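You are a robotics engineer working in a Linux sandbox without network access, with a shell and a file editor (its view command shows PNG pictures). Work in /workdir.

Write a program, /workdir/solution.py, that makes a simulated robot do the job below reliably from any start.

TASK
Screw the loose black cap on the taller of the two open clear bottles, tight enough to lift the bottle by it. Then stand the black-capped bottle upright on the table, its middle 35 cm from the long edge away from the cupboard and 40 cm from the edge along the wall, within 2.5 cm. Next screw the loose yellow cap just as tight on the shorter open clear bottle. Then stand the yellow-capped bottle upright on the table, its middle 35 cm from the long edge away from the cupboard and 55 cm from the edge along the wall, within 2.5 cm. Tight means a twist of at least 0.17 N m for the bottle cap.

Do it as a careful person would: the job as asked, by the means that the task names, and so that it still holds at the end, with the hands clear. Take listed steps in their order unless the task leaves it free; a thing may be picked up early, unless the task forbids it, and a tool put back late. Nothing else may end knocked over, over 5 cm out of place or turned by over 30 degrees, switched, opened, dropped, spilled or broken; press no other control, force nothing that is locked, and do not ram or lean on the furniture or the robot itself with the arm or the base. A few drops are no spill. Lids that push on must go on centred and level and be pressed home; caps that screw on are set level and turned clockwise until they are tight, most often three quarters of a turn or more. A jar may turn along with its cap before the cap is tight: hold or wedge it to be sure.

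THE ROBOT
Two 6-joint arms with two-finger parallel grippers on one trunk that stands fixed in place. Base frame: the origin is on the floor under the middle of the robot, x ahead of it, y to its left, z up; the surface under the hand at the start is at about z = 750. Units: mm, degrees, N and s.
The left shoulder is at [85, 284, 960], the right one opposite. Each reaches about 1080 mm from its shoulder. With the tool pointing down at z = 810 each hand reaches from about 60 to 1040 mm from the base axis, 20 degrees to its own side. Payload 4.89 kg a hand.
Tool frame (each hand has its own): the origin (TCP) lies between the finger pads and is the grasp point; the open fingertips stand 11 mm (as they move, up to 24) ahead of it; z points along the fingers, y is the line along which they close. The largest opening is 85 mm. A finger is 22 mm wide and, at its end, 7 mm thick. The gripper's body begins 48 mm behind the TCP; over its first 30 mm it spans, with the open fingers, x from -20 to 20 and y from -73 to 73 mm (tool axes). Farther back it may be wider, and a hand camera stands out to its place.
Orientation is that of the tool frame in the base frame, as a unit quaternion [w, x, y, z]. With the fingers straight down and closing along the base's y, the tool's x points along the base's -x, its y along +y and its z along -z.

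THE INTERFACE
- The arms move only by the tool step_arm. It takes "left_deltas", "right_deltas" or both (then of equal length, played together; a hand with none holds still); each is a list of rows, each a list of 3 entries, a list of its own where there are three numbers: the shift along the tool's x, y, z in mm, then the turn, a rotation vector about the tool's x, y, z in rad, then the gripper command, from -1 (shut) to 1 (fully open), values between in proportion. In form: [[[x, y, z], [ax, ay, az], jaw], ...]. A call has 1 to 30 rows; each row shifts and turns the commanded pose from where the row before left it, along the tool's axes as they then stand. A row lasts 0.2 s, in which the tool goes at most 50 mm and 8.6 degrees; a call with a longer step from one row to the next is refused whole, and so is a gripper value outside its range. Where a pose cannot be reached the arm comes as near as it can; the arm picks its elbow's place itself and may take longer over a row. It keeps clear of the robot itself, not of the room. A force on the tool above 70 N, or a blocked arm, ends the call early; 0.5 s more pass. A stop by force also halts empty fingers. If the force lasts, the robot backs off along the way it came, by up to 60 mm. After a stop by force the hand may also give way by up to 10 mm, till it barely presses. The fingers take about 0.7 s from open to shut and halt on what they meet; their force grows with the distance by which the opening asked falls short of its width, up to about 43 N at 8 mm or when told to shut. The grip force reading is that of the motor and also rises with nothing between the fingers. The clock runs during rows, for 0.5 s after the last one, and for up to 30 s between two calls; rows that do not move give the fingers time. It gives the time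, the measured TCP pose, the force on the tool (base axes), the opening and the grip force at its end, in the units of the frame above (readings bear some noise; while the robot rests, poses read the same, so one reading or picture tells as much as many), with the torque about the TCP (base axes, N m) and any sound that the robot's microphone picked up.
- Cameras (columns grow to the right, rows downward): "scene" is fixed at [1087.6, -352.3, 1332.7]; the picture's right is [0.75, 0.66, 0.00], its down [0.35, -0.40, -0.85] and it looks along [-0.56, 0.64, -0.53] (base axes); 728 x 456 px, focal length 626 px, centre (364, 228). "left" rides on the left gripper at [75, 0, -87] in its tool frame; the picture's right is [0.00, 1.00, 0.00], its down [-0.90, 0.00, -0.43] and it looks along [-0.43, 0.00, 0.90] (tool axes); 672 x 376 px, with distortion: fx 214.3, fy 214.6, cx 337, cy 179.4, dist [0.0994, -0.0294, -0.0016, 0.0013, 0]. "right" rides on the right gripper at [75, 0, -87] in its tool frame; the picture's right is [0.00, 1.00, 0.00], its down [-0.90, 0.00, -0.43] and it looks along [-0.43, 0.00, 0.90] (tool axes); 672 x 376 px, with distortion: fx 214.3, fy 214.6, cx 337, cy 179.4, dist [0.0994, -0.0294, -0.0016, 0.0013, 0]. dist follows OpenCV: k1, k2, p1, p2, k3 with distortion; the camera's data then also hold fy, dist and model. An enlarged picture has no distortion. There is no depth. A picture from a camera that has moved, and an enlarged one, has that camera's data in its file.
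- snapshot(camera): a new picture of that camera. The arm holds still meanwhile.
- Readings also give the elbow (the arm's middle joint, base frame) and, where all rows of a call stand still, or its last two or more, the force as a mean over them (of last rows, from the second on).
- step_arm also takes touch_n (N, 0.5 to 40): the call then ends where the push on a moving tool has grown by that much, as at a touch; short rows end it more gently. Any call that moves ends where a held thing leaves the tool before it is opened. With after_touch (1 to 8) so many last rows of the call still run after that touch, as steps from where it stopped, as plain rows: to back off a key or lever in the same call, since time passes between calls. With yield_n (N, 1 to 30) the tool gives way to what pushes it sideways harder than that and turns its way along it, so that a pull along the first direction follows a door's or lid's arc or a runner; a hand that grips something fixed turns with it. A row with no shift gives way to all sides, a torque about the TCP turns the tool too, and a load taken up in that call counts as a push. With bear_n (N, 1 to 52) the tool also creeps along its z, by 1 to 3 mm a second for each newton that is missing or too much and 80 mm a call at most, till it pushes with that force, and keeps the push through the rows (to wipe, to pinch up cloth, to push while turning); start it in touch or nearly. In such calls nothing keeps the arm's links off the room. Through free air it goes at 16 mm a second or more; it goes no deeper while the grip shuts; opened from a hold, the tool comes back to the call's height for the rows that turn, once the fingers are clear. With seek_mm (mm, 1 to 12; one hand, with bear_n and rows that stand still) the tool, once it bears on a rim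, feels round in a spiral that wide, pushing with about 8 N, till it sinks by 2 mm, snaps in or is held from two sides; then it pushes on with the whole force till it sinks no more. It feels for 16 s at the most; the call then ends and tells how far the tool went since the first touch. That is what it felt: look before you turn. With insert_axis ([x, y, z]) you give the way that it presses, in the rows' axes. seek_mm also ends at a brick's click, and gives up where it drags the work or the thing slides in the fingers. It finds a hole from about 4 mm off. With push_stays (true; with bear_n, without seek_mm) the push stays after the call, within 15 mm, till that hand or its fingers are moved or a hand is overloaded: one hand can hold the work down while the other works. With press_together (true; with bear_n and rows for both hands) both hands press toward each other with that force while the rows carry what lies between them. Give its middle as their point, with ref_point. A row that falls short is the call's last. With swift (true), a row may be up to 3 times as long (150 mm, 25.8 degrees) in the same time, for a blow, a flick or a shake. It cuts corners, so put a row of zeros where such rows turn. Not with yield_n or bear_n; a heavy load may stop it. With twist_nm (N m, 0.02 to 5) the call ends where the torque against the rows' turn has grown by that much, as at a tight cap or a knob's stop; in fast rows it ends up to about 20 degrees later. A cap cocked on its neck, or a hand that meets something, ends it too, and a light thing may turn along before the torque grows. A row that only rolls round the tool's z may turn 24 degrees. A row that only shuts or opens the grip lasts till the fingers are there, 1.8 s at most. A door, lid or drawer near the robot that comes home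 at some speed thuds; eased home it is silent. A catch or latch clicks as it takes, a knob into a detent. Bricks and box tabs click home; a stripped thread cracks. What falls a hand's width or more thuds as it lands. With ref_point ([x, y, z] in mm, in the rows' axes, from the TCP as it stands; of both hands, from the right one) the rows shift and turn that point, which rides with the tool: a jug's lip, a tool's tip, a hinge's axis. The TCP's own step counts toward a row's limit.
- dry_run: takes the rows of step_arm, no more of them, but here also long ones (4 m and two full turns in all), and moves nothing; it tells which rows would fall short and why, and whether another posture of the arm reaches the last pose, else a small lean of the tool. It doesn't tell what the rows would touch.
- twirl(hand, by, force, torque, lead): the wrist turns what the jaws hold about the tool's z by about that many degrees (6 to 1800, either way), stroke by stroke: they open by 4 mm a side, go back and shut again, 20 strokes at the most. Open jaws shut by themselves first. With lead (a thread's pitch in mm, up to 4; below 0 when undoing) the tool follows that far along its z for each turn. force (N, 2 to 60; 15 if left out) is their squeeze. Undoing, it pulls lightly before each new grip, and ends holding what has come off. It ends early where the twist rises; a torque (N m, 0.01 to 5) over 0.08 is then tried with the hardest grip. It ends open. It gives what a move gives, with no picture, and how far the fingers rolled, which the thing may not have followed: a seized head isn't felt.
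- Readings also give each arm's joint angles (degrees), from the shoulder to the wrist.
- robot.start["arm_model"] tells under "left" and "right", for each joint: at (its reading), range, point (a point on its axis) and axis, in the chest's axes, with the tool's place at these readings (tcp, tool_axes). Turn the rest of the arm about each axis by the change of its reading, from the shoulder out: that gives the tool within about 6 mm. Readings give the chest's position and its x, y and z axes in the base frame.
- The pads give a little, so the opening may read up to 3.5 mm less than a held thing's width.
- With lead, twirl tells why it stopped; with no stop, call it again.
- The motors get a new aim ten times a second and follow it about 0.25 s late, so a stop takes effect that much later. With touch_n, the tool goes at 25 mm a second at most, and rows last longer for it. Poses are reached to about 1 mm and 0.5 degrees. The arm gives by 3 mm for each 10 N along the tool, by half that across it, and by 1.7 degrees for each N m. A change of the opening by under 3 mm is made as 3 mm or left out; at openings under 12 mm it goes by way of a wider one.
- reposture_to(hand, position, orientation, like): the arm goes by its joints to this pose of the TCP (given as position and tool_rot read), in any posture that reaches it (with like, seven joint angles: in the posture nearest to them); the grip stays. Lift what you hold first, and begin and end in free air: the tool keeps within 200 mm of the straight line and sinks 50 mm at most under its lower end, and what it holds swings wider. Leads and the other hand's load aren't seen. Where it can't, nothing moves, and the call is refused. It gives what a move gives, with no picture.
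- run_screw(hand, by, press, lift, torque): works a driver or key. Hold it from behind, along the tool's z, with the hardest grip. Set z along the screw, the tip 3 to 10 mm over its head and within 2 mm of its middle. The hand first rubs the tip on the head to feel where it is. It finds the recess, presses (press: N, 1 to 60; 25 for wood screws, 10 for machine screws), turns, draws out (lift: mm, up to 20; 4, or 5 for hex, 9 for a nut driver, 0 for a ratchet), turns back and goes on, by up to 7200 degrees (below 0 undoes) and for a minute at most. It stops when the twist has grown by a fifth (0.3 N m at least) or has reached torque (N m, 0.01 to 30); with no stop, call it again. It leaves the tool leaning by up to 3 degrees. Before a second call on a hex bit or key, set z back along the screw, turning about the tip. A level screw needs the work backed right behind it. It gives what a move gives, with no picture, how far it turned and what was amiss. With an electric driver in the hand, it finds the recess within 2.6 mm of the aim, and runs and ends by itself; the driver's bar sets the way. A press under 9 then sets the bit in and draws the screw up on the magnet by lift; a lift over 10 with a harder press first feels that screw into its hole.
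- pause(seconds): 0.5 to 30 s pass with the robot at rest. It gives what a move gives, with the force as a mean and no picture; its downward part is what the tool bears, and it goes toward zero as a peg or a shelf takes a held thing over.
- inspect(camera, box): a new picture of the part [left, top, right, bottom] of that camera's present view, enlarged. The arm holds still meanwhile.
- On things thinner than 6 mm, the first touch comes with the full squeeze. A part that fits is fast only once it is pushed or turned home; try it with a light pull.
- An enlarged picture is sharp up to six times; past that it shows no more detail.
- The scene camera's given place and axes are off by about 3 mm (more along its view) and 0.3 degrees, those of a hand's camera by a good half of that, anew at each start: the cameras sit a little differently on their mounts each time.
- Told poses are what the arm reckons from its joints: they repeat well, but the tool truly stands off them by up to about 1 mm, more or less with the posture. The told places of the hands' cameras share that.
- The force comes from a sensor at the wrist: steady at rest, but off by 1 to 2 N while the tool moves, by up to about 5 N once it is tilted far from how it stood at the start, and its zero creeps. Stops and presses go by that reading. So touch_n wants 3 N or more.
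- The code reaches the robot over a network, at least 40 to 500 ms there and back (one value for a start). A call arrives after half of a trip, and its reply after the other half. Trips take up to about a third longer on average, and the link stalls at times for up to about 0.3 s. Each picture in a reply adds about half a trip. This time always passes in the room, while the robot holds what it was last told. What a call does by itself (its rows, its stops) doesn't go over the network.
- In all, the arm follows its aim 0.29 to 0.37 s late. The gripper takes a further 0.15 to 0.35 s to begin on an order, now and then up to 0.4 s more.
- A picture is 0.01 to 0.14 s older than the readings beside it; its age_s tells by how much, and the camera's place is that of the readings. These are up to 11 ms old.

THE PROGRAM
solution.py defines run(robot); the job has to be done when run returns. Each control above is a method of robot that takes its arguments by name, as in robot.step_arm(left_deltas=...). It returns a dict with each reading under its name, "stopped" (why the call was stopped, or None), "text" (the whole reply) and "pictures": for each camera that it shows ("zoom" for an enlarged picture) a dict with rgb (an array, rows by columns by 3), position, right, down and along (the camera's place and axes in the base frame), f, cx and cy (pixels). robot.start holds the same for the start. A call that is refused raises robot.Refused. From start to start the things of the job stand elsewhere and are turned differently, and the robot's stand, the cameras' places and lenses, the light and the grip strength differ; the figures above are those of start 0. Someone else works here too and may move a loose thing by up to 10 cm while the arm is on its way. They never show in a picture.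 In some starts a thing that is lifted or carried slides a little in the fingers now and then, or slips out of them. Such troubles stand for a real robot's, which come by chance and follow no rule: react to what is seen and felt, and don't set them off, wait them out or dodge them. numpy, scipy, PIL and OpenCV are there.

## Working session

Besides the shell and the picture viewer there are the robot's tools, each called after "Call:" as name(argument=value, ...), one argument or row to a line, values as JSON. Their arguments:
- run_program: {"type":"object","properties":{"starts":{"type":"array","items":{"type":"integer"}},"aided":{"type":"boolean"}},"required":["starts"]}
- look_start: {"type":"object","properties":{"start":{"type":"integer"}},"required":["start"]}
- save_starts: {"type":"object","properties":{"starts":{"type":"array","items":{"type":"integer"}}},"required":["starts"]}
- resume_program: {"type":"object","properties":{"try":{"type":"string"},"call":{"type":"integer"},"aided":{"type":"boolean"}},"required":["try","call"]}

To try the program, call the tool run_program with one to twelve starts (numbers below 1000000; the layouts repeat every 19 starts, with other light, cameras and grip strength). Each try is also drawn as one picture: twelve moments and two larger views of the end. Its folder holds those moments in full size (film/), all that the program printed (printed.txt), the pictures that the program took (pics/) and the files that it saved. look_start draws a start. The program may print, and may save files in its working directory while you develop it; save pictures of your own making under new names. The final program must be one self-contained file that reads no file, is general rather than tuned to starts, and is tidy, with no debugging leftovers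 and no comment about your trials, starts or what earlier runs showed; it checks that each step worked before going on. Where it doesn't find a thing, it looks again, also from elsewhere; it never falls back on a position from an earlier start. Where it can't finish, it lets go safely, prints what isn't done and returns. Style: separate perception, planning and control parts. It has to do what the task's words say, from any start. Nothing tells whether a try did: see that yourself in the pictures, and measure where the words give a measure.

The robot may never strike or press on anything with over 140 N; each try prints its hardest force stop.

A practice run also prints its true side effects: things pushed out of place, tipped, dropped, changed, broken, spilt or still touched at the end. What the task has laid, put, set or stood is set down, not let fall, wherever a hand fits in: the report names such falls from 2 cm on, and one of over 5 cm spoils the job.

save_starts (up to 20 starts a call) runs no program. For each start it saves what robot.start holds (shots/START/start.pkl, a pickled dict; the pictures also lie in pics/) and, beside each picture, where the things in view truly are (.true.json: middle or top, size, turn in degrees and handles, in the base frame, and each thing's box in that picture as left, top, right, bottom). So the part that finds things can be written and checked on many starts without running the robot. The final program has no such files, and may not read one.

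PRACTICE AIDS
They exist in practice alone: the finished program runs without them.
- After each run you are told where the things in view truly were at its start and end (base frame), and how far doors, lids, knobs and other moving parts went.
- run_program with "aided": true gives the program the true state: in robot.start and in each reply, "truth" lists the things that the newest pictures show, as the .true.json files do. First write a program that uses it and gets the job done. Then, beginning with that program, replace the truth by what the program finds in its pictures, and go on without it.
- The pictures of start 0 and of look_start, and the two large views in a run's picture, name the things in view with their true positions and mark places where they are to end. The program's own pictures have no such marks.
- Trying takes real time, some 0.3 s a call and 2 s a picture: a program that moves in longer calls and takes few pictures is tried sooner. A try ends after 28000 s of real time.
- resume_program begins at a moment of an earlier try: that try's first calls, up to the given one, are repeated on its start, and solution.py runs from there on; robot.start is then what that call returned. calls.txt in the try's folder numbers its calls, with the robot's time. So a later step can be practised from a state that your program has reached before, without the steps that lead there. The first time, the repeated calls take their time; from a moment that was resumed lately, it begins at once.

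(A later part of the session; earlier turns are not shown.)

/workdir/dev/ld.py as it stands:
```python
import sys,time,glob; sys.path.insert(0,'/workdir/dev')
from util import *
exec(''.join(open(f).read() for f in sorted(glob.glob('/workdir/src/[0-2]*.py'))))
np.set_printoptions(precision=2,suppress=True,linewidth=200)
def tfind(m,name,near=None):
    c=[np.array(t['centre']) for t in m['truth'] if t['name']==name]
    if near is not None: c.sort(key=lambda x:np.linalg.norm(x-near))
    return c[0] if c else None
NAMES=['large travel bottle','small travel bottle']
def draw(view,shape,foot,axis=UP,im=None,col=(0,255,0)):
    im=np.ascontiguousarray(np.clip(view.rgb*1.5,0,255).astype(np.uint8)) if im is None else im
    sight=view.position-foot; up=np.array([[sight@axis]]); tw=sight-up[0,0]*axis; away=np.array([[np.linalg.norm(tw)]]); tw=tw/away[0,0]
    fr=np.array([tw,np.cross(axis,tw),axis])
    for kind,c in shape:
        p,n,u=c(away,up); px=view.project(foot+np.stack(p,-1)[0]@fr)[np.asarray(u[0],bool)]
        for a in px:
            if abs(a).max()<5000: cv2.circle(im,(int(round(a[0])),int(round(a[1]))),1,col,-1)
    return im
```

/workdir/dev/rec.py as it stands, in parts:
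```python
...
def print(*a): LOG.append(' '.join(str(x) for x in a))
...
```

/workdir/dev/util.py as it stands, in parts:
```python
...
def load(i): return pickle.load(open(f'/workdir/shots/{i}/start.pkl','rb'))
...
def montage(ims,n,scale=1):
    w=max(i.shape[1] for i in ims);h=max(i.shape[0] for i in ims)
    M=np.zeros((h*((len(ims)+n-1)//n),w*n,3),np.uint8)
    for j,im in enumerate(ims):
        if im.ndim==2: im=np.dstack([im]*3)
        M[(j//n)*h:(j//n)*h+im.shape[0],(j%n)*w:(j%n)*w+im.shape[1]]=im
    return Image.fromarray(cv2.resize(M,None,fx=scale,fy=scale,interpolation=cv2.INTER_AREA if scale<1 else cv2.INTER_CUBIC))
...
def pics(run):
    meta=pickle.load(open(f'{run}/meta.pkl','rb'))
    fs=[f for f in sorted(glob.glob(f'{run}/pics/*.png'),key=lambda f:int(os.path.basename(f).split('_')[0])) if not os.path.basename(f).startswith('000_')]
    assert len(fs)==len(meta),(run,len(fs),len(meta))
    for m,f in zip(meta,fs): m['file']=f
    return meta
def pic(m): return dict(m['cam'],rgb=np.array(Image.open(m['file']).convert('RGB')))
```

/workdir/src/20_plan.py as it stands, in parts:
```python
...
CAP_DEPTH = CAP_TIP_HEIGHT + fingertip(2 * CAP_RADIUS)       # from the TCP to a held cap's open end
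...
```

Call:
run_program(
  starts=[120,121,122,123,124,125,126,127,128,129,130,131],
  aided=true,
)

```text
start 120: the program ran to its end; ended at 570 s after 322 calls; force stops 0; side effects: none; picture: runs/010_start120/film.png
truly, at the start (base frame, mm): large travel bottle middle [754.0, 182.0, 803.0], turned 132.0 degrees; table top top [1000.0, -25.0, 750.0], turned 0.0 degrees; small travel bottle middle [810.0, 1.0, 785.0], turned 111.0 degrees; bottle cap middle [650.0, 230.0, 758.0], turned 0.0 degrees; bottle cap middle [650.0, 60.0, 758.0], turned 0.0 degrees; white spray button middle [999.0, 446.0, 859.0], slid to -0.0 (shut 0.0, open 5.0); spray hood middle [999.0, 446.0, 856.0], turned -25.0 degrees; spray top middle [999.0, 446.0, 803.0], turned -25.0 degrees; jar lid middle [890.0, -200.0, 779.0], turned 0.0 degrees; bottle cap middle [900.0, -330.0, 831.0], turned -85.0 degrees; slim spray bottle middle [999.0, 446.0, 795.0], turned -25.0 degrees
truly, at the end (base frame, mm): large travel bottle middle [879.0, 203.0, 803.0], turned 133.0 degrees; table top top [1000.0, -25.0, 750.0], turned 0.0 degrees; small travel bottle middle [879.0, 54.0, 785.0], turned 112.0 degrees; bottle cap middle [879.0, 54.0, 816.0], turned 82.0 degrees; bottle cap middle [900.0, -330.0, 831.0], turned -85.0 degrees; bottle cap middle [879.0, 203.0, 851.0], turned 115.0 degrees; jar lid middle [890.0, -200.0, 779.0], turned 0.0 degrees; medium travel bottle middle [900.0, -330.0, 793.0], turned -85.0 degrees; travel jar middle [890.0, -200.0, 766.0], turned 0.0 degrees
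truly, parts that move: white spray button slides from 0 (shut) to 5 (open) mm: -0 at the start, -0 to -0 on the way, -0 at the end; blue spray button slides from 0 (shut) to 5 (open) mm: -0 at the start, -0 to -0 on the way, -0 at the end; pump swivel turns from 0 (shut) to 360 (open) degrees: 0 at the start, 0 to 0 on the way, 0 at the end; soap pump slides from 0 (shut) to 11 (open) mm: -0 at the start, -0 to -0 on the way, -0 at the end
['The job is done.'] 568.5

start 121: the program ran to its end; ended at 445 s after 285 calls; force stops 0; side effects: none; picture: runs/010_start121/film.png
truly, at the start (base frame, mm): large travel bottle middle [771.0, 157.0, 803.0], turned 30.0 degrees; table top top [1000.0, -25.0, 750.0], turned 0.0 degrees; small travel bottle middle [793.0, -16.0, 785.0], turned -172.0 degrees; bottle cap middle [650.0, 230.0, 758.0], turned 0.0 degrees; bottle cap middle [650.0, 60.0, 758.0], turned 0.0 degrees; jar lid middle [890.0, -200.0, 779.0], turned 0.0 degrees; bottle cap middle [900.0, -330.0, 831.0], turned -85.0 degrees; travel jar middle [890.0, -200.0, 766.0], turned 0.0 degrees; medium travel bottle middle [900.0, -330.0, 793.0], turned -85.0 degrees
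truly, at the end (base frame, mm): large travel bottle middle [883.0, 201.0, 803.0], turned 32.0 degrees; table top top [1000.0, -25.0, 750.0], turned 0.0 degrees; small travel bottle middle [882.0, 52.0, 785.0], turned -176.0 degrees; bottle cap middle [882.0, 52.0, 816.0], turned 176.0 degrees; bottle cap middle [900.0, -330.0, 831.0], turned -85.0 degrees; bottle cap middle [883.0, 201.0, 851.0], turned 105.0 degrees; jar lid middle [890.0, -200.0, 779.0], turned 0.0 degrees; medium travel bottle middle [900.0, -330.0, 793.0], turned -85.0 degrees; travel jar middle [890.0, -200.0, 766.0], turned 0.0 degrees
truly, parts that move: white spray button slides from 0 (shut) to 5 (open) mm: -0 at the start, -0 to -0 on the way, -0 at the end; blue spray button slides from 0 (shut) to 5 (open) mm: -0 at the start, -0 to -0 on the way, -0 at the end; pump swivel turns from 0 (shut) to 360 (open) degrees: 0 at the start, 0 to 0 on the way, 0 at the end; soap pump slides from 0 (shut) to 11 (open) mm: -0 at the start, -0 to -0 on the way, -0 at the end
['The job is done.'] 443.9

start 122: the program ran to its end; ended at 876 s after 472 calls; force stops 0; side effects: none; picture: runs/010_start122/film.png
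truly, at the start (base frame, mm): large travel bottle middle [828.0, 160.0, 803.0], turned 55.0 degrees; table top top [1050.0, -25.0, 750.0], turned 0.0 degrees; small travel bottle middle [789.0, -89.0, 785.0], turned 7.0 degrees; bottle cap middle [700.0, 230.0, 758.0], turned 0.0 degrees; bottle cap middle [700.0, 60.0, 758.0], turned 0.0 degrees; bottle cap middle [950.0, -330.0, 831.0], turned -85.0 degrees; jar lid middle [940.0, -200.0, 779.0], turned 0.0 degrees
truly, at the end (base frame, mm): large travel bottle middle [817.0, 166.0, 803.0], turned 58.0 degrees; table top top [1050.0, -25.0, 750.0], turned 0.0 degrees; small travel bottle middle [789.0, -89.0, 785.0], turned 7.0 degrees; bottle cap middle [700.0, 60.0, 758.0], turned 0.0 degrees; bottle cap middle [950.0, -330.0, 831.0], turned -85.0 degrees
truly, parts that move: white spray button slides from 0 (shut) to 5 (open) mm: -0 at the start, -0 to -0 on the way, -0 at the end; blue spray button slides from 0 (shut) to 5 (open) mm: -0 at the start, -0 to -0 on the way, -0 at the end; soap pump slides from 0 (shut) to 11 (open) mm: -0 at the start, -0 to -0 on the way, -0 at the end
['the black cap is no longer where it was.', 'the left hand did not get where it was sent.', 'the black cap is no longer where it was.', 'the black cap is no longer where it was.', 'the left hand did not get where it was sent.', 'Not done: screwing the black cap on the taller bottle; screwing the yellow cap on the shorter bottle'] 875.5

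start 123: the program ran to its end; ended at 395 s after 278 calls; force stops 0; side effects: none; picture: runs/010_start123/film.png
truly, at the start (base frame, mm): large travel bottle middle [757.0, 162.0, 803.0], turned 88.0 degrees; table top top [1000.0, 25.0, 750.0], turned 0.0 degrees; small travel bottle middle [805.0, -27.0, 785.0], turned -68.0 degrees; bottle cap middle [650.0, 280.0, 758.0], turned 0.0 degrees; bottle cap middle [650.0, 110.0, 758.0], turned 0.0 degrees
truly, at the end (base frame, mm): large travel bottle middle [883.0, 249.0, 803.0], turned 89.0 degrees; table top top [1000.0, 25.0, 750.0], turned 0.0 degrees; small travel bottle middle [882.0, 101.0, 785.0], turned -68.0 degrees; bottle cap middle [882.0, 101.0, 816.0], turned 107.0 degrees; jar lid middle [890.0, -150.0, 779.0], turned 0.0 degrees; travel jar middle [890.0, -150.0, 766.0], turned 0.0 degrees; bottle cap middle [900.0, -280.0, 831.0], turned -85.0 degrees; medium travel bottle middle [900.0, -280.0, 793.0], turned -85.0 degrees; bottle cap middle [883.0, 249.0, 851.0], turned 110.0 degrees; kitchen scale tare button middle [854.0, -515.0, 769.0], slid to -0.0 (shut 0.0, open 2.0)
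truly, parts that move: kitchen scale tare button slides from 0 (shut) to 2 (open) mm: -0 at the start, -0 to -0 on the way, -0 at the end; white spray button slides from 0 (shut) to 5 (open) mm: -0 at the start, -0 to -0 on the way, -0 at the end; blue spray button slides from 0 (shut) to 5 (open) mm: -0 at the start, -0 to -0 on the way, -0 at the end; pump swivel turns from 0 (shut) to 360 (open) degrees: 0 at the start, 0 to 0 on the way, 0 at the end; soap pump slides from 0 (shut) to 11 (open) mm: -0 at the start, -0 to -0 on the way, -0 at the end
['the left hand did not get where it was sent.', 'The job is done.'] 394.6

start 124: the program ran to its end; ended at 582 s after 368 calls; force stops 0; side effects: none; picture: runs/010_start124/film.png
truly, at the start (base frame, mm): large travel bottle middle [750.0, 165.0, 803.0], turned 47.0 degrees; table top top [1000.0, -25.0, 750.0], turned 0.0 degrees; small travel bottle middle [788.0, 32.0, 785.0], turned 103.0 degrees; bottle cap middle [650.0, 60.0, 758.0], turned 0.0 degrees; bottle cap middle [650.0, 230.0, 758.0], turned 0.0 degrees; jar lid middle [890.0, -200.0, 779.0], turned 0.0 degrees; travel jar middle [890.0, -200.0, 766.0], turned 0.0 degrees; bottle cap middle [900.0, -330.0, 831.0], turned -85.0 degrees
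truly, at the end (base frame, mm): large travel bottle middle [882.0, 203.0, 803.0], turned 44.0 degrees; table top top [1000.0, -25.0, 750.0], turned 0.0 degrees; small travel bottle middle [880.0, 53.0, 785.0], turned 96.0 degrees; bottle cap middle [880.0, 53.0, 816.0], turned 113.0 degrees; bottle cap middle [882.0, 203.0, 851.0], turned 125.0 degrees; jar lid middle [890.0, -200.0, 779.0], turned 0.0 degrees; bottle cap middle [900.0, -330.0, 831.0], turned -85.0 degrees; travel jar middle [890.0, -200.0, 766.0], turned 0.0 degrees; medium travel bottle middle [900.0, -330.0, 793.0], turned -85.0 degrees
truly, parts that move: white spray button slides from 0 (shut) to 5 (open) mm: -0 at the start, -0 to -0 on the way, -0 at the end; blue spray button slides from 0 (shut) to 5 (open) mm: -0 at the start, -0 to -0 on the way, -0 at the end; pump swivel turns from 0 (shut) to 360 (open) degrees: 0 at the start, 0 to 0 on the way, 0 at the end; soap pump slides from 0 (shut) to 11 (open) mm: -0 at the start, -0 to -0 on the way, -0 at the end
['the cap has slid in the fingers.', 'The job is done.'] 581.2

start 125: the program ran to its end; ended at 461 s after 288 calls; force stops 0; side effects: none; picture: runs/010_start125/film.png
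truly, at the start (base frame, mm): large travel bottle middle [798.0, 220.0, 803.0], turned 85.0 degrees; table top top [1000.0, 25.0, 750.0], turned 0.0 degrees; small travel bottle middle [816.0, 74.0, 785.0], turned 32.0 degrees; bottle cap middle [650.0, 110.0, 758.0], turned 0.0 degrees; bottle cap middle [650.0, 280.0, 758.0], turned 0.0 degrees; jar lid middle [890.0, -150.0, 779.0], turned 0.0 degrees; bottle cap middle [900.0, -280.0, 831.0], turned -85.0 degrees; travel jar middle [890.0, -150.0, 766.0], turned 0.0 degrees; medium travel bottle middle [900.0, -280.0, 793.0], turned -85.0 degrees
truly, at the end (base frame, mm): large travel bottle middle [883.0, 257.0, 803.0], turned 86.0 degrees; table top top [1000.0, 25.0, 750.0], turned 0.0 degrees; small travel bottle middle [882.0, 108.0, 785.0], turned 33.0 degrees; bottle cap middle [882.0, 108.0, 816.0], turned 153.0 degrees; jar lid middle [890.0, -150.0, 779.0], turned 0.0 degrees; travel jar middle [890.0, -150.0, 766.0], turned 0.0 degrees; bottle cap middle [900.0, -280.0, 831.0], turned -85.0 degrees; medium travel bottle middle [900.0, -280.0, 793.0], turned -85.0 degrees; bottle cap middle [883.0, 257.0, 851.0], turned 106.0 degrees; kitchen scale tare button middle [854.0, -515.0, 769.0], slid to -0.0 (shut 0.0, open 2.0)
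truly, parts that move: kitchen scale tare button slides from 0 (shut) to 2 (open) mm: -0 at the start, -0 to -0 on the way, -0 at the end; white spray button slides from 0 (shut) to 5 (open) mm: -0 at the start, -0 to -0 on the way, -0 at the end; blue spray button slides from 0 (shut) to 5 (open) mm: -0 at the start, -0 to -0 on the way, -0 at the end; pump swivel turns from 0 (shut) to 360 (open) degrees: 0 at the start, 0 to 0 on the way, 0 at the end; soap pump slides from 0 (shut) to 11 (open) mm: -0 at the start, -0 to -0 on the way, -0 at the end
['the left hand did not get where it was sent.', 'The job is done.'] 460.3

start 126: the program ran to its end; ended at 1680 s after 982 calls; force stops 0; side effects: none; picture: runs/010_start126/film.png
truly, at the start (base frame, mm): large travel bottle middle [753.0, 174.0, 803.0], turned 96.0 degrees; table top top [1000.0, 25.0, 750.0], turned 0.0 degrees; small travel bottle middle [786.0, 4.0, 785.0], turned 167.0 degrees; bottle cap middle [650.0, 110.0, 758.0], turned 0.0 degrees; bottle cap middle [650.0, 280.0, 758.0], turned 0.0 degrees; jar lid middle [890.0, -150.0, 779.0], turned 0.0 degrees; travel jar middle [890.0, -150.0, 766.0], turned 0.0 degrees; bottle cap middle [900.0, -280.0, 831.0], turned -85.0 degrees
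truly, at the end (base frame, mm): large travel bottle middle [881.0, 249.0, 803.0], turned 95.0 degrees; table top top [1000.0, 25.0, 750.0], turned 0.0 degrees; small travel bottle middle [664.0, -123.0, 785.0], turned 176.0 degrees; bottle cap middle [655.0, -34.0, 758.0], turned -132.0 degrees; bottle cap middle [900.0, -280.0, 831.0], turned -85.0 degrees; bottle cap middle [881.0, 249.0, 851.0], turned 101.0 degrees; medium travel bottle middle [900.0, -280.0, 793.0], turned -85.0 degrees; jar lid middle [890.0, -150.0, 779.0], turned 0.0 degrees; travel jar middle [890.0, -150.0, 766.0], turned 0.0 degrees; kitchen scale tare button middle [854.0, -515.0, 769.0], slid to -0.0 (shut 0.0, open 2.0)
truly, parts that move: kitchen scale tare button slides from 0 (shut) to 2 (open) mm: -0 at the start, -0 to -0 on the way, -0 at the end; white spray button slides from 0 (shut) to 5 (open) mm: -0 at the start, -0 to -0 on the way, -0 at the end; blue spray button slides from 0 (shut) to 5 (open) mm: -0 at the start, -0 to -0 on the way, -0 at the end; pump swivel turns from 0 (shut) to 360 (open) degrees: 0 at the start, 0 to 0 on the way, 0 at the end; soap pump slides from 0 (shut) to 11 (open) mm: -0 at the start, -0 to -0 on the way, -0 at the end
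['the left hand was stopped: stopped in row 14 (left hand): the held thing left the tool; the commande', 'the left hand was stopped: stopped in row 16 (left hand): the held thing left the tool; the commande', 'the left hand was stopped: stopped in row 3 (left hand): the held thing left the tool; the commanded', 'the cap did not sink onto the neck.', 'the cap did not sink onto the neck.', 'Not done: screwing the yellow cap on the shorter bottle; standing the shorter bottle at its place.'] 1679.8

start 127: the program ran to its end; ended at 462 s after 321 calls; force stops 0; side effects: none; picture: runs/010_start127/film.png
truly, at the start (base frame, mm): large travel bottle middle [802.0, 95.0, 803.0], turned 162.0 degrees; table top top [1000.0, -25.0, 750.0], turned 0.0 degrees; small travel bottle middle [734.0, -80.0, 785.0], turned 2.0 degrees; bottle cap middle [650.0, 230.0, 758.0], turned 0.0 degrees; bottle cap middle [650.0, 60.0, 758.0], turned 0.0 degrees
truly, at the end (base frame, mm): large travel bottle middle [886.0, 200.0, 803.0], turned 159.0 degrees; table top top [1000.0, -25.0, 750.0], turned 0.0 degrees; small travel bottle middle [883.0, 50.0, 785.0], turned 0.0 degrees; bottle cap middle [883.0, 50.0, 816.0], turned 160.0 degrees; bottle cap middle [900.0, -330.0, 831.0], turned -85.0 degrees; bottle cap middle [886.0, 200.0, 851.0], turned 116.0 degrees; jar lid middle [890.0, -200.0, 779.0], turned 0.0 degrees; medium travel bottle middle [900.0, -330.0, 793.0], turned -85.0 degrees; travel jar middle [890.0, -200.0, 766.0], turned 0.0 degrees
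truly, parts that move: white spray button slides from 0 (shut) to 5 (open) mm: -0 at the start, -0 to -0 on the way, -0 at the end; blue spray button slides from 0 (shut) to 5 (open) mm: -0 at the start, -0 to -0 on the way, -0 at the end; pump swivel turns from 0 (shut) to 360 (open) degrees: 0 at the start, 0 to 0 on the way, 0 at the end; soap pump slides from 0 (shut) to 11 (open) mm: -0 at the start, -0 to -0 on the way, -0 at the end
['The job is done.'] 461.2

start 128: the program ran to its end; ended at 429 s after 294 calls; force stops 0; side effects: none; picture: runs/010_start128/film.png
truly, at the start (base frame, mm): large travel bottle middle [781.0, 130.0, 803.0], turned -27.0 degrees; table top top [1000.0, -25.0, 750.0], turned 0.0 degrees; small travel bottle middle [680.0, 1.0, 785.0], turned 45.0 degrees; bottle cap middle [650.0, 60.0, 758.0], turned 0.0 degrees; bottle cap middle [650.0, 230.0, 758.0], turned 0.0 degrees; jar lid middle [890.0, -200.0, 779.0], turned 0.0 degrees; travel jar middle [890.0, -200.0, 766.0], turned 0.0 degrees; bottle cap middle [900.0, -330.0, 831.0], turned -85.0 degrees; medium travel bottle middle [900.0, -330.0, 793.0], turned -85.0 degrees; bottle cap middle [990.0, -335.0, 831.0], turned -95.0 degrees
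truly, at the end (base frame, mm): large travel bottle middle [880.0, 201.0, 803.0], turned -28.0 degrees; table top top [1000.0, -25.0, 750.0], turned 0.0 degrees; small travel bottle middle [881.0, 52.0, 785.0], turned 43.0 degrees; bottle cap middle [881.0, 52.0, 816.0], turned 168.0 degrees; bottle cap middle [900.0, -330.0, 831.0], turned -85.0 degrees; bottle cap middle [880.0, 201.0, 851.0], turned 117.0 degrees; jar lid middle [890.0, -200.0, 779.0], turned 0.0 degrees; medium travel bottle middle [900.0, -330.0, 793.0], turned -85.0 degrees; travel jar middle [890.0, -200.0, 766.0], turned 0.0 degrees
truly, parts that move: white spray button slides from 0 (shut) to 5 (open) mm: -0 at the start, -0 to -0 on the way, -0 at the end; blue spray button slides from 0 (shut) to 5 (open) mm: -0 at the start, -0 to -0 on the way, -0 at the end; pump swivel turns from 0 (shut) to 360 (open) degrees: 0 at the start, 0 to 0 on the way, 0 at the end; soap pump slides from 0 (shut) to 11 (open) mm: -0 at the start, -0 to -0 on the way, -0 at the end
['The job is done.'] 428.7

start 129: the program ran to its end; ended at 524 s after 301 calls; force stops 0; side effects: none; picture: runs/010_start129/film.png
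truly, at the start (base frame, mm): large travel bottle middle [818.0, 153.0, 803.0], turned 143.0 degrees; small travel bottle middle [840.0, -41.0, 785.0], turned -89.0 degrees; bottle cap middle [700.0, 280.0, 758.0], turned 0.0 degrees; bottle cap middle [700.0, 110.0, 758.0], turned 0.0 degrees; jar lid middle [940.0, -150.0, 779.0], turned 0.0 degrees
truly, at the end (base frame, mm): large travel bottle middle [929.0, 255.0, 803.0], turned 143.0 degrees; table top top [1050.0, 25.0, 750.0], turned 0.0 degrees; small travel bottle middle [929.0, 105.0, 785.0], turned -94.0 degrees; bottle cap middle [929.0, 105.0, 816.0], turned 104.0 degrees; bottle cap middle [950.0, -280.0, 831.0], turned -85.0 degrees
truly, parts that move: white spray button slides from 0 (shut) to 5 (open) mm: -0 at the start, -0 to -0 on the way, -0 at the end; blue spray button slides from 0 (shut) to 5 (open) mm: -0 at the start, -0 to -0 on the way, -0 at the end; pump swivel turns from 0 (shut) to 360 (open) degrees: 0 at the start, 0 to 0 on the way, 0 at the end; soap pump slides from 0 (shut) to 11 (open) mm: -0 at the start, -0 to -0 on the way, -0 at the end
['The job is done.'] 522.7

start 130: the program ran to its end; ended at 534 s after 299 calls; force stops 0; side effects: none; picture: runs/010_start130/film.png
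truly, at the start (base frame, mm): large travel bottle middle [718.0, 196.0, 803.0], turned 37.0 degrees; table top top [1000.0, -25.0, 750.0], turned 0.0 degrees; small travel bottle middle [707.0, -89.0, 785.0], turned -22.0 degrees; bottle cap middle [650.0, 60.0, 758.0], turned 0.0 degrees; bottle cap middle [650.0, 230.0, 758.0], turned 0.0 degrees; jar lid middle [890.0, -200.0, 779.0], turned 0.0 degrees
truly, at the end (base frame, mm): large travel bottle middle [885.0, 199.0, 803.0], turned 35.0 degrees; table top top [1000.0, -25.0, 750.0], turned 0.0 degrees; small travel bottle middle [882.0, 51.0, 785.0], turned -22.0 degrees; bottle cap middle [882.0, 51.0, 816.0], turned 105.0 degrees; bottle cap middle [900.0, -330.0, 831.0], turned -85.0 degrees; bottle cap middle [885.0, 199.0, 851.0], turned 135.0 degrees; jar lid middle [890.0, -200.0, 779.0], turned 0.0 degrees; medium travel bottle middle [900.0, -330.0, 793.0], turned -85.0 degrees; travel jar middle [890.0, -200.0, 766.0], turned 0.0 degrees
truly, parts that move: white spray button slides from 0 (shut) to 5 (open) mm: -0 at the start, -0 to -0 on the way, -0 at the end; blue spray button slides from 0 (shut) to 5 (open) mm: -0 at the start, -0 to -0 on the way, -0 at the end; pump swivel turns from 0 (shut) to 360 (open) degrees: 0 at the start, 0 to 0 on the way, 0 at the end; soap pump slides from 0 (shut) to 11 (open) mm: -0 at the start, -0 to -0 on the way, -0 at the end
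['The job is done.'] 532.4

start 131: the program ran to its end; ended at 1021 s after 629 calls; force stops 0; side effects: none; picture: runs/010_start131/film.png
truly, at the start (base frame, mm): large travel bottle middle [673.0, 124.0, 803.0], turned 103.0 degrees; table top top [1000.0, -25.0, 750.0], turned 0.0 degrees; small travel bottle middle [716.0, -48.0, 785.0], turned 118.0 degrees; bottle cap middle [650.0, 230.0, 758.0], turned 0.0 degrees; bottle cap middle [650.0, 60.0, 758.0], turned 0.0 degrees; white spray button middle [999.0, 446.0, 859.0], slid to -0.0 (shut 0.0, open 5.0); spray hood middle [999.0, 446.0, 856.0], turned -25.0 degrees; spray top middle [999.0, 446.0, 803.0], turned -25.0 degrees
truly, at the end (base frame, mm): large travel bottle middle [883.0, 208.0, 803.0], turned 104.0 degrees; table top top [1000.0, -25.0, 750.0], turned 0.0 degrees; small travel bottle middle [881.0, 57.0, 785.0], turned 117.0 degrees; bottle cap middle [881.0, 57.0, 816.0], turned 109.0 degrees; bottle cap middle [883.0, 208.0, 851.0], turned 120.0 degrees; bottle cap middle [900.0, -330.0, 831.0], turned -85.0 degrees; jar lid middle [890.0, -200.0, 779.0], turned 0.0 degrees; medium travel bottle middle [900.0, -330.0, 793.0], turned -85.0 degrees; travel jar middle [890.0, -200.0, 766.0], turned 0.0 degrees
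truly, parts that move: white spray button slides from 0 (shut) to 5 (open) mm: -0 at the start, -0 to -0 on the way, -0 at the end; blue spray button slides from 0 (shut) to 5 (open) mm: -0 at the start, -0 to -0 on the way, -0 at the end; soap pump slides from 0 (shut) to 11 (open) mm: -0 at the start, -0 to -0 on the way, -0 at the end; pump swivel turns from 0 (shut) to 360 (open) degrees: 0 at the start, 0 to 0 on the way, 0 at the end
['the left hand did not get where it was sent.', 'no free way was found for the taller bottle.', 'the left hand did not get where it was sent.', 'the left hand did not get where it was sent.', 'no free way was found for the taller bottle.', 'The job is done.'] 1019.9
```

```bash
cd /workdir; for s in 122 126; do echo "== $s"; grep -v "run_down\|calibrate<\|see_bottle\|see_neck" runs/010_start$s/log.txt | sed 's/approached as far as the arm can//; s/; the commanded pose is now the measured one//' | cut -c1-200 | head -64; done
```

```text
== 122
   18 layout t 15.4 [580.9 604.9] -0.11 {'black': array([825.1, 164.4]), 'yellow': array([787.1, -88. ])} {'yellow': array([697.4,  62.1]), 'black': array([697.7, 234.6])} [] 4859
  correction [0.3 1.6 1.6]
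   43 see_cap<pick_cap<screw_on 0.85 [699.8 230.7] moved [ 2.1 -4. ] err [-0.2  0.7] z 758.0 tilt 0
   45 see_cap<pick_cap<screw_on 0.89 [700.1 230.2] moved [ 0.3 -0.5] err [0.1 0.2] z 758.0 tilt 0
  ! 49 88.3 travel<seat_cap<screw_on step_arm ['stopped in row 6 (left hand): the held thing left the tool'] [699.8, 230.1, 866.3] 0.0 38.4
Looking again: the left hand was stopped: stopped in row 6 (left hand): the held thing left the tool.
   73 layout t 117.4 [580.9 604.9] -0.11 {'black': array([827.6, 164.4]), 'yellow': array([787.1, -88. ])} {'yellow': array([699.9,  62.1]), 'black': array([607.7, 232.3])} [] 6700
   89 see_cap<pick_cap<screw_on 0.87 [609.8 228.3] moved [ 2.1 -4. ] err [0.8 0.3] z 758.0 tilt 180
   91 see_cap<pick_cap<screw_on 0.78 [610.2 228.2] moved [ 0.4 -0.1] err [1.2 0.2] z 758.0 tilt 180
  ! 96 176.9 travel<seat_cap<screw_on step_arm ['heard: thud', 'stopped in row 13 (left hand): the held thing left the tool'] [774.0, 179.3, 907.4] 0.0 38.4
Looking again: the left hand was stopped: stopped in row 13 (left hand): the held thing left the tool.
   120 layout t 206.8 [580.9 604.9] -0.11 {'black': array([827.6, 164.4]), 'yellow': array([787.1, -88. ])} {'yellow': array([699.9,  62.1]), 'black': array([935.5, 356.7])} [] 5975
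   137 see_cap<pick_cap<screw_on 0.46 [935.7 353.2] moved [ 0.2 -3.4] err [-0.3  0.2] z 762.0 tilt 90
Looking again: the black cap is no longer where it was.
   162 layout t 283.8 [580.9 604.9] -0.11 {'black': array([827.6, 164.4]), 'yellow': array([787.1, -88. ])} {'yellow': array([699.9,  62.1]), 'black': array([935.5, 356.7])} [] 4849
   192 see_cap<pick_cap<screw_on 0.46 [936.1 353.2] moved [ 0.6 -3.5] err [0.1 0.2] z 762.0 tilt 90
Looking again: the black cap is no longer where it was.
   217 layout t 383.1 [580.9 604.9] -0.11 {'black': array([820.1, 196.9]), 'yellow': array([787.1, -88. ])} {'yellow': array([699.9,  62.1]), 'black': array([938. , 356.7])} [] 6263
   233 see_cap<pick_cap<screw_on 0.42 [936.1 353.2] moved [-1.8 -3.5] err [0.1 0.2] z 762.0 tilt 90
Looking again: the black cap is no longer where it was.
  ! 236 430.7 clear_hands step_arm ['left hand out of reach, : row 2 (row 2: joint 3 at its end (1 is at the shoulder); short by 11.0 mm and 0.0 degrees)'] [936.9, 356.7, 999.1] 46.0 38.4
  ! 237 431.8 clear_hands step_arm ['left hand out of reach, : row 1 (row 1: joint 3 at its end (1 is at the shoulder); short by 8.0 mm and 1.0 degrees)'] [935.2, 356.4, 1002.4] 46.0 38.4
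Looking again: the left hand did not get where it was sent.
   260 layout t 458.4 [580.9 604.9] -0.11 {'black': array([820.1, 196.9]), 'yellow': array([787.1, -88. ])} {'yellow': array([699.9,  62.1]), 'black': array([938. , 356.7])} [] 4655
   276 see_cap<pick_cap<screw_on 0.45 [935.7 353.2] moved [-2.3 -3.5] err [-0.3  0.2] z 762.0 tilt 90
Looking again: the black cap is no longer where it was.
  ! 279 508.8 clear_hands step_arm ['left hand out of reach, : row 2 (row 2: joint 3 at its end (1 is at the shoulder); short by 10.0 mm and 0.0 degrees)'] [937.1, 357.3, 1000.0] 46.0 38.4
  ! 280 510.0 clear_hands step_arm ['left hand out of reach, : row 1 (row 1: joint 3 at its end (1 is at the shoulder); short by 7.0 mm and 0.0 degrees)'] [935.8, 357.4, 1004.2] 46.0 38.4
Looking again: the left hand did not get where it was sent.
   303 layout t 538.8 [580.9 604.9] -0.11 {'black': array([817.6, 199.4]), 'yellow': array([787.1, -88. ])} {'yellow': array([699.9,  62.1]), 'black': array([935.5, 356.7])} [] 6016
   319 see_cap<pick_cap<screw_on 0.45 [935.8 353.4] moved [ 0.3 -3.3] err [-0.2  0.4] z 762.0 tilt 90
Looking again: the black cap is no longer where it was.
  ! 322 593.0 clear_hands step_arm ['left hand out of reach, : row 2 (row 2: joint 3 at its end (1 is at the shoulder); short by 7.0 mm and 0.0 degrees)'] [935.9, 356.5, 1003.3] 46.0 38.4
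   345 layout t 619.9 [580.9 604.9] -0.11 {'black': array([817.6, 199.4]), 'yellow': array([787.1, -88. ])} {'yellow': array([699.9,  62.1]), 'black': array([938. , 356.7])} [] 5001
   375 see_cap<pick_cap<screw_on 0.44 [936.1 352.9] moved [-1.9 -3.7] err [ 0.1 -0.1] z 762.0 tilt 90
Looking again: the black cap is no longer where it was.
  ! 378 697.4 clear_hands step_arm ['left hand out of reach, : row 2 (row 2: joint 3 at its end (1 is at the shoulder); short by 9.0 mm and 0.0 degrees)'] [937.1, 356.2, 1001.7] 46.0 38.0
  ! 379 698.5 clear_hands step_arm ['left hand out of reach, : row 1 (row 1: joint 3 at its end (1 is at the shoulder); short by 6.0 mm and 1.0 degrees)'] [935.2, 356.2, 1004.8] 46.0 38.0
Looking again: the left hand did not get where it was sent.
   402 layout t 726.9 [580.9 604.9] -0.11 {'black': array([820.1, 166.9]), 'yellow': array([787.1, -88. ])} {'yellow': array([699.9,  62.1]), 'black': array([935.5, 356.7])} [] 6252
   418 see_cap<pick_cap<screw_on 0.41 [936.5 352.9] moved [ 1.1 -3.8] err [ 0.5 -0.1] z 762.0 tilt 90
Looking again: the black cap is no longer where it was.
   443 layout t 804.0 [580.9 604.9] -0.11 {'black': array([815.1, 169.4]), 'yellow': array([787.1, -88. ])} {'yellow': array([699.9,  62.1]), 'black': array([938. , 356.7])} [] 4623
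   460 see_cap<pick_cap<screw_on 0.45 [935.8 353. ] moved [-2.2 -3.7] err [-0.2 -0. ] z 762.0 tilt 90
Looking again: the black cap is no longer where it was.
  ! 463 857.4 clear_hands step_arm ['left hand out of reach, : row 2 (row 2: joint 3 at its end (1 is at the shoulder); short by 11.0 mm and 0.0 degrees)'] [937.3, 357.3, 998.7] 46.0 38.4
  ! 464 858.5 clear_hands step_arm ['left hand out of reach, : row 1 (row 1: joint 3 at its end (1 is at the shoulder); short by 8.0 mm and 1.0 degrees)'] [935.6, 357.8, 1002.4] 46.0 38.4
Looking again: the left hand did not get where it was sent.
Not done: screwing the black cap on the taller bottle; screwing the yellow cap on the shorter bottle; standing the taller bottle at its place; standing the shorter bottle at its place.
== 126
   18 layout t 9.6 [533.5 650.6] -0.26 {'black': array([751.3, 174.6]), 'yellow': array([783.1,   4.4])} {'yellow': array([648.5, 110. ]), 'black': array([649.3, 280. ])} [] 6951
  correction [-1.4  1.6  1. ]
   58 see_cap<pick_cap<screw_on 0.85 [650.4 280.3] moved [1.1 0.2] err [0.4 0.3] z 758.0 tilt 0
   60 see_cap<pick_cap<screw_on 0.85 [650.3 280.2] moved [-0.1 -0.1] err [0.3 0.2] z 758.0 tilt 0
   68 held cap [-1.2 58.7]
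  ! 70 104.7 seat_cap<screw_on step_arm ['the left tool went since the first touch: [-0.5, -1.1, -9.5]', 'stopped in row 3 (left hand): it sank and bears again, or is held from two sides'] [802.5, 238
   70 seat_cap [-0.8 -1.2 -9.7]
   137 press_home (True, 0.38, array([ 0.2, -0.4,  0.6]))
   137 turn_tight (True, 362)
The black cap is tight.
The taller bottle stands at its place.
   179 see_cap<pick_cap<screw_on 0.95 [650.2 110.1] moved [1.7 0.1] err [0.2 0.1] z 758.0 tilt 0
   181 see_cap<pick_cap<screw_on 0.94 [650.4 109.8] moved [ 0.2 -0.3] err [ 0.4 -0.2] z 758.0 tilt 0
   189 held cap [-2.6 52.4]
Looking again: the cap has slid in the fingers.
   220 layout t 315.1 [533.5 650.6] -0.26 {'black': array([879.2, 249. ]), 'yellow': array([785.6,   4.4])} {'yellow': array([648.5, 110. ])} ['black'] 7636
   239 see_cap<pick_cap<screw_on 0.95 [649.5 109.5] moved [ 1.  -0.5] err [0.5 0.5] z 758.0 tilt 0
   241 see_cap<pick_cap<screw_on 0.95 [649.7 109.6] moved [0.2 0.1] err [0.7 0.6] z 758.0 tilt 0
  ! 246 371.6 travel<seat_cap<screw_on step_arm ['heard: thud', 'stopped in row 8 (left hand): the held thing left the tool'] [725.7, 51.0, 899.8] 0.0 28.3
Looking again: the left hand was stopped: stopped in row 8 (left hand): the held thing left the tool.
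   270 layout t 393.8 [533.5 650.6] -0.26 {'black': array([879.2, 249. ]), 'yellow': array([785.6,   4.4])} {'yellow': array([765.8,  52. ])} ['black'] 5406
   304 see_cap<pick_cap<screw_on 0.93 [766.1  51.7] moved [ 0.3 -0.3] err [ 0.1 -0.3] z 758.0 tilt 180
   306 see_cap<pick_cap<screw_on 0.71 [766.4  51.2] moved [ 0.3 -0.4] err [ 0.4 -0.8] z 758.0 tilt 180
   314 held cap [ 1.1 55.7]
  ! 316 501.3 seat_cap<screw_on step_arm ['the left tool went since the first touch: [0.6, 0.3, 0.0]'] [801.5, -27.8, 847.1] 24.1 27.9
  ! 321 512.1 travel<put_cap_back<seat_cap<screw_on step_arm ['stopped in row 8 (left hand): the held thing left the tool'] [766.6, 50.8, 792.0] 0.0 27.9
Looking again: the left hand was stopped: stopped in row 8 (left hand): the held thing left the tool.
   345 layout t 533.8 [533.5 650.6] -0.26 {'black': array([879.2, 249. ]), 'yellow': array([800.4, -28.2])} {'yellow': array([770.7,  39.5])} ['black'] 6481
   379 see_cap<pick_cap<screw_on 0.92 [771.2  42. ] moved [0.5 2.6] err [0.2 0. ] z 758.0 tilt 180
   381 see_cap<pick_cap<screw_on 0.86 [771.2  41.6] moved [ 0.1 -0.4] err [ 0.2 -0.4] z 758.0 tilt 180
   389 held cap [ 0.8 53.8]
  ! 391 640.3 seat_cap<screw_on step_arm ['the left tool went since the first touch: [0.9, 0.7, 0.0]'] [770.6, -57.8, 847.7] 24.1 28.3
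Looking again: the cap did not sink onto the neck.
   423 layout t 677.3 [533.5 650.6] -0.26 {'black': array([879.2, 249. ]), 'yellow': array([770.3, -58. ])} {'yellow': array([770.7,  42. ])} ['black'] 7810
   442 see_cap<pick_cap<screw_on 0.93 [771.4  43.1] moved [0.7 1.1] err [0.4 0.1] z 758.0 tilt 180
   444 see_cap<pick_cap<screw_on 0.87 [772.   42.6] moved [ 0.5 -0.5] err [ 1.  -0.4] z 758.0 tilt 180
   452 held cap [ 0.9 56.2]
  ! 454 757.7 seat_cap<screw_on step_arm ['the left tool went since the first touch: [0.9, 0.0, -0.1]'] [772.4, -59.2, 847.5] 24.4 27.9
Looking again: the cap did not sink onto the neck.
   486 layout t 794.0 [533.5 650.6] -0.26 {'black': array([879.2, 249. ]), 'yellow': array([770.3, -60.5])} {'yellow': array([770.7,  44.5])} ['black'] 5612
   505 see_cap<pick_cap<screw_on 0.92 [771.6  43.7] moved [ 0.8 -0.8] err [ 0.6 -0.3] z 758.0 tilt 180
   507 see_cap<pick_cap<screw_on 0.86 [771.9  43.4] moved [ 0.3 -0.3] err [ 0.9 -0.6] z 758.0 tilt 180
  ! 511 848.6 travel<seat_cap<screw_on step_arm ['heard: thud', 'stopped in row 8 (left hand): the held thing left the tool'] [771.4, 43.4, 900.1] 0.0 28.3
Looking again: the left hand was stopped: stopped in row 8 (left hand): the held thing left the tool.
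   535 layout t 870.0 [533.5 650.6] -0.26 {'black': array([879.2, 249. ]), 'yellow': array([772.8, -58. ])} {'yellow': array([686. ,  99.9])} ['black'] 6644
   569 see_cap<pick_cap<screw_on 0.94 [686.2  99.8] moved [ 0.2 -0. ] err [ 0.2 -0.2] z 758.0 tilt 0
   571 see_cap<pick_cap<screw_on 0.94 [686.5  99.6] moved [ 0.4 -0.2] err [ 0.5 -0.4] z 758.0 tilt 0
  ! 575 944.0 travel<seat_cap<screw_on step_arm ['heard: thud', 'stopped in row 8 (left hand): the held thing left the tool'] [686.5, 99.0, 900.5] 0.0 27.9
Looking again: the left hand was stopped: stopped in row 8 (left hand): the held thing left the tool.
   599 layout t 964.1 [533.5 650.6] -0.26 {'black': array([879.2, 246.5]), 'yellow': array([ 680. , -117.6])} {'yellow': array([666.1, 129.9])} ['black'] 7622
   632 see_cap<pick_cap<screw_on 0.92 [667.9 131.7] moved [1.8 1.8] err [ 0.9 -0.3] z 758.0 tilt 180
   634 see_cap<pick_cap<screw_on 0.88 [668.2 131.2] moved [ 0.3 -0.5] err [ 1.2 -0.8] z 758.0 tilt 180
   642 held cap [ 0.6 51.6]
  ! 644 1063.1 seat_cap<screw_on step_arm ['the left tool went since the first touch: [0.3, -0.2, 0.0]'] [650.5, -122.1, 848.1] 24.1 27.9
Looking again: the cap did not sink onto the neck.
   676 layout t 1099.6 [533.5 650.6] -0.26 {'black': array([879.2, 249. ]), 'yellow': array([ 650. , -122.5])} {'yellow': array([666.1, 129.9])} ['black'] 5184
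   696 see_cap<pick_cap<screw_on 0.92 [668.3 131.4] moved [2.2 1.5] err [ 0.3 -0.6] z 758.0 tilt 180
   698 see_cap<pick_cap<screw_on 0.89 [668.5 131.3] moved [ 0.1 -0.1] err [ 0.5 -0.7] z 758.0 tilt 180
   706 held cap [-1.2 55.4]
  ! 708 1181.2 seat_cap<screw_on step_arm ['the left tool went since the first touch: [1.1, 0.1, 0.0]'] [651.1, -121.2, 846.5] 23.7 27.9
  ! 712 1189.6 travel<put_cap_back<seat_cap<screw_on step_arm ['heard: thud', 'stopped in row 19 (left hand): the held thing left the tool'] [668.2, 131.1, 901.8] 0.0 27.9
Looking again: the left hand was stopped: stopped in row 19 (left hand): the held thing left the tool.
   736 layout t 1209.5 [533.5 650.6] -0.26 {'black': array([879.2, 249. ]), 'yellow': array([ 650. , -122.5])} {'yellow': array([666.2, 134.9])} ['black'] 6619
   755 see_cap<pick_cap<screw_on 0.92 [667.5 134.8] moved [ 1.3 -0.2] err [ 0.5 -0.2] z 758.0 tilt 180
```

```bash
cd /workdir && for s in 123 124 125 131; do echo "== $s"; grep -B3 "Looking" runs/010_start$s/log.txt | sed 's/approached as far as the arm can//; s/; the commanded pose is now the measured one//; s/(1 is at the shoulder)//' | cut -c1-230 | head -36; done
```

```text
== 123
The shorter bottle stands at its place.
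  ! 262 387.9 clear_hands step_arm ['left hand out of reach, : row 2 (row 2: joint 3 at its end ; short by 20.0 mm and 0.0 degrees)'] [880.9, 100.9, 990.4] 46.0 59.6
  ! 263 388.8 clear_hands step_arm ['left hand out of reach, : row 1 (row 1: joint 3 at its end ; short by 11.0 mm and 1.0 degrees)'] [878.5, 101.9, 999.9] 46.0 59.6
Looking again: the left hand did not get where it was sent.
== 124
   187 see_cap<pick_cap<screw_on 0.95 [650.6  60.1] moved [ 1.4 -0. ] err [0.6 0.1] z 758.0 tilt 0
   189 see_cap<pick_cap<screw_on 0.93 [650.6  59.9] moved [ 0.  -0.2] err [ 0.6 -0.1] z 758.0 tilt 0
   197 held cap [-2.5 57.4]
Looking again: the cap has slid in the fingers.
== 125
The shorter bottle stands at its place.
  ! 272 450.9 clear_hands step_arm ['left hand out of reach, : row 2 (row 2: joint 3 at its end ; short by 10.0 mm and 0.0 degrees)'] [881.0, 107.4, 1000.2] 46.0 60.8
  ! 273 451.9 clear_hands step_arm ['left hand out of reach, : row 1 (row 1: joint 3 at its end ; short by 8.0 mm and 1.0 degrees)'] [879.7, 108.5, 1002.2] 46.0 60.8
Looking again: the left hand did not get where it was sent.
== 131
   55 see_neck<screw_on 0.44 [651.3 375.7] moved [-1.  -0.2] err [0.3 0.7] z 803.0 tilt 0
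  ! 57 86.8 travel<pick_cap<screw_on step_arm ['left hand out of reach, : row 4 (row 4: the arm would meet the other arm; short by 15.0 mm and 2.0 degrees)'] [650.2, 244.5, 960.1] 45.8 38.5
  ! 58 87.8 travel<pick_cap<screw_on step_arm ['left hand out of reach, : row 1 (row 1: the arm would meet the other arm; short by 16.0 mm and 2.0 degrees)'] [650.2, 245.0, 960.2] 45.8 38.5
Looking again: the left hand did not get where it was sent.
   82 layout t 112.3 [532.4 606.3] 0.04 {'black': array([650. , 373.9]), 'yellow': array([715.3, -48.5])} {'yellow': array([650.2,  58.9]), 'black': array([647.6, 228.9])} [] 5688
Looking again: no free way was found for the taller bottle.
--
   110 see_neck<screw_on 0.47 [651.1 376.5] moved [0.4 1.1] err [1.1 0.5] z 803.0 tilt 0
  ! 112 171.6 travel<pick_cap<screw_on step_arm ['left hand out of reach, : row 4 (row 4: the arm would meet the other arm; short by 15.0 mm and 2.0 degrees)'] [650.0, 243.2, 959.2] 45.8 38.5
  ! 113 172.6 travel<pick_cap<screw_on step_arm ['left hand out of reach, : row 1 (row 1: the arm would meet the other arm; short by 14.0 mm and 2.0 degrees)'] [650.1, 243.5, 959.2] 45.8 38.5
Looking again: the left hand did not get where it was sent.
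   137 layout t 197.4 [532.4 606.3] 0.04 {'black': array([650. , 373.9]), 'yellow': array([715.3, -48.5])} {'yellow': array([650.2,  56.4]), 'black': array([650.1, 226.4])} [] 6120
Looking again: no free way was found for the taller bottle.
   152 layout t 236.5 [532.4 606.3] 0.04 {'black': array([650. , 373.9]), 'yellow': array([715.3, -48.5])} {'yellow': array([650.2,  58.9]), 'black': array([647.6, 228.9])} [] 6251
Looking again: no free way was found for the taller bottle.
--
   182 see_neck<screw_on 0.43 [650.8 377.2] moved [-0.1  1.3] err [0.8 0.2] z 803.0 tilt 0
  ! 184 300.3 travel<pick_cap<screw_on step_arm ['left hand out of reach, : row 4 (row 4: the arm would meet the other arm; short by 15.0 mm and 2.0 degrees)'] [650.3, 244.3, 960.0] 45.8 38.5
  ! 185 301.3 travel<pick_cap<screw_on step_arm ['left hand out of reach, : row 1 (row 1: the arm would meet the other arm; short by 15.0 mm and 2.0 degrees)'] [650.4, 244.6, 960.1] 45.8 38.5
Looking again: the left hand did not get where it was sent.
--
   221 see_neck<screw_on 0.45 [650.9 377.5] moved [-0.8 -0.2] err [0.9 0.5] z 803.0 tilt 0
  ! 223 365.3 travel<pick_cap<screw_on step_arm ['left hand out of reach, : row 5 (row 5: the arm would meet the other arm; short by 29.0 mm and 7.0 degrees)'] [648.6, 257.4, 960.3] 45.8 38.5
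  ! 224 366.3 travel<pick_cap<screw_on step_arm ['left hand out of reach, : row 1 (row 1: the arm would meet the other arm; short by 28.0 mm and 7.0 degrees)'] [648.6, 257.6, 960.4] 45.8 38.5
Looking again: the left hand did not get where it was sent.
   248 layout t 391.5 [532.4 606.3] 0.04 {'black': array([647.5, 373.9]), 'yellow': array([715.3, -48.5])} {'yellow': array([650.2,  58.9]), 'black': array([647.6, 228.9])} [] 5935
Looking again: no free way was found for the taller bottle.
--
   277 see_neck<screw_on 0.46 [650.9 377.9] moved [0.8 1. ] err [ 0.9 -0.1] z 803.0 tilt 0
  ! 279 465.3 travel<pick_cap<screw_on step_arm ['left hand out of reach, : row 5 (row 5: the arm would meet the other arm; short by 25.0 mm and 6.0 degrees)'] [650.5, 253.0, 960.3] 45.8 38.5
  ! 280 466.3 travel<pick_cap<screw_on step_arm ['left hand out of reach, : row 1 (row 1: the arm would meet the other arm; short by 24.0 mm and 6.0 degrees)'] [650.5, 253.3, 960.3] 45.8 38.5
Looking again: the left hand did not get where it was sent.
--
   318 see_neck<screw_on 0.42 [650.9 378.2] moved [0.7 1. ] err [0.9 0.2] z 803.0 tilt 0
  ! 320 533.8 travel<pick_cap<screw_on step_arm ['left hand out of reach, : row 4 (row 4: the arm would meet the other arm; short by 15.0 mm and 2.0 degrees)'] [650.2, 244.1, 959.4] 45.8 38.5
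  ! 321 534.8 travel<pick_cap<screw_on step_arm ['left hand out of reach, : row 1 (row 1: the arm would meet the other arm; short by 14.0 mm and 2.0 degrees)'] [650.3, 243.2, 959.8] 45.8 38.5
```

```bash
cd /workdir/dev && cat > v_sel.py <<'EOF'
from ld import *
ims=[]
for a in sys.argv[2:]:
    run,ns=a.split(':'); ms={m['n']:m for m in pics(glob.glob(f'/workdir/runs/{run}')[0])}
    for n in ns.split(','):
        m=ms[int(n)]; im=np.ascontiguousarray(np.clip(pic(m)['rgb']*1.5,0,255).astype(np.uint8)); cv2.putText(im,f"{run[-6:]} {m['n']} {m['tag'][:22]}",(4,16),0,.55,(0,255,0)); ims.append(im)
n=int(sys.argv[1]); montage(ims,n,min(1,1900/(n*ims[0].shape[1]))).save('a.png')
EOF
python3 v_sel.py 4 010_start122:43,45,89,91,137,192 010_start126:179,181,304,306,189,68,314,706 010_start124:197; python3 - <<'EOF'
import sys; sys.path.insert(0,'/workdir/dev')
from ld import *
for run in sorted(glob.glob('/workdir/runs/010_*')):
    out=[]
    for m in pics(run):
        if m['tag'].startswith('check_held'):
            r=m['read']; A=Rotation.from_quat(np.roll(r['left_tool_rot'],-1)).as_matrix(); p=np.array(r['left_position'])
            c=[t for t in m['truth'] if t['name']=='bottle cap']; t=min(c,key=lambda t:np.linalg.norm(t['centre']-p))
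            out.append('%d:%s t%s'%(m['n'],np.round(A.T@(t['centre']-p)-[0,0,CAP_DEPTH-8],1),t['tilt']))
    print(run[-3:],*out)
print(load(0)['arm_model']['left']['range'])
EOF
grep -h "held cap" ../runs/010_*/log.txt | tr -s ' ' | tr '\n' ';'
```

```text
120 68:[1.3 0.1 0.2] t0 203:[1.3 0.6 0.6] t1
121 54:[ 0.1  0.1 -0.4] t0 178:[-1.   0.5 -0.7] t0
122
123 52:[-0.1  0.  -0. ] t1 175:[-0.7  0.1 -0.1] t0
124 69:[1.  0.5 0.7] t0 197:[-0.  -0.  -2.2] t1 257:[ 0.9  0.4 -0.2] t0
125 55:[ 0.6 -0.2  0.7] t0 180:[-0.4 -0.4 -0. ] t0
126 68:[-0.2 -0.2 -0.1] t0 189:[ 0.6  0.4 -3.4] t1 314:[ 1.3 -0.5 -0.7] t180 389:[ 0.5 -0.4  0.2] t180 452:[0.3 0.3 0.4] t180 642:[ 0.1 -0.2  0.7] t180 706:[-0.1  0.3 -1.2] t180 815:[ 0.7  0.4 -0.1] t180 900:[ 1.  -0.  -0.3] t180 963:[1.  0.2 0.2] t180
127 68:[-1.   0.3  0.7] t1 192:[-0.1 -0.1  0.2] t1
128 68:[-0.5 -0.3  0.3] t0 188:[ 0.4 -0.7  1.3] t0
129 52:[-0.  -0.2  0.5] t0 187:[-1.1  0.4  0.1] t0
130 66:[1.1 0.3 0.2] t0 191:[ 1.2  0.2 -1. ] t0
131 399:[0.6 0.4 0.6] t0 523:[-0.1  0.1 -0.5] t0
[[-170.0, 170.0], [-95.0, 112.0], [0.0, 0.0], [2.0, 164.0], [-66.0, 273.0], [-170.0, 170.0], [-175.0, 175.0]]
 68 held cap [-0.5 62.6]; 203 held cap [ 0.1 57.2]; 54 held cap [-0.6 63.7]; 178 held cap [-0.9 58.2]; 52 held cap [ 0.6 48.1]; 175 held cap [ 0. 52.]; 69 held cap [-0.1 58.8]; 197 held cap [-2.5 57.4]; 257 held cap [ 0.3 59.2]; 55 held cap [ 0.9 50. ]; 180 held cap [ 0.5 53.2]; 68 held cap [-1.2 58.7]; 189 held cap [-2.6 52.4]; 314 held cap [ 1.1 55.7]; 389 held cap [ 0.8 53.8]; 452 held cap [ 0.9 56.2]; 642 held cap [ 0.6 51.6]; 706 held cap [-1.2 55.4]; 815 held cap [-0.1 59.4]; 900 held cap [ 0.4 54.6]; 963 held cap [ 0.8 55.2]; 68 held cap [ 0.5 61.3]; 192 held cap [ 1.4 54.7]; 68 held cap [ 0. 50.2]; 188 held cap [ 1.1 50.1]; 52 held cap [-0.3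 59.4]; 187 held cap [-0.9 54. ]; 66 held cap [ 1. 61.5]; 191 held cap [ 0.1 59.6]; 399 held cap [ 1.3 56.1]; 523 held cap [ 0.2 55.5];
```

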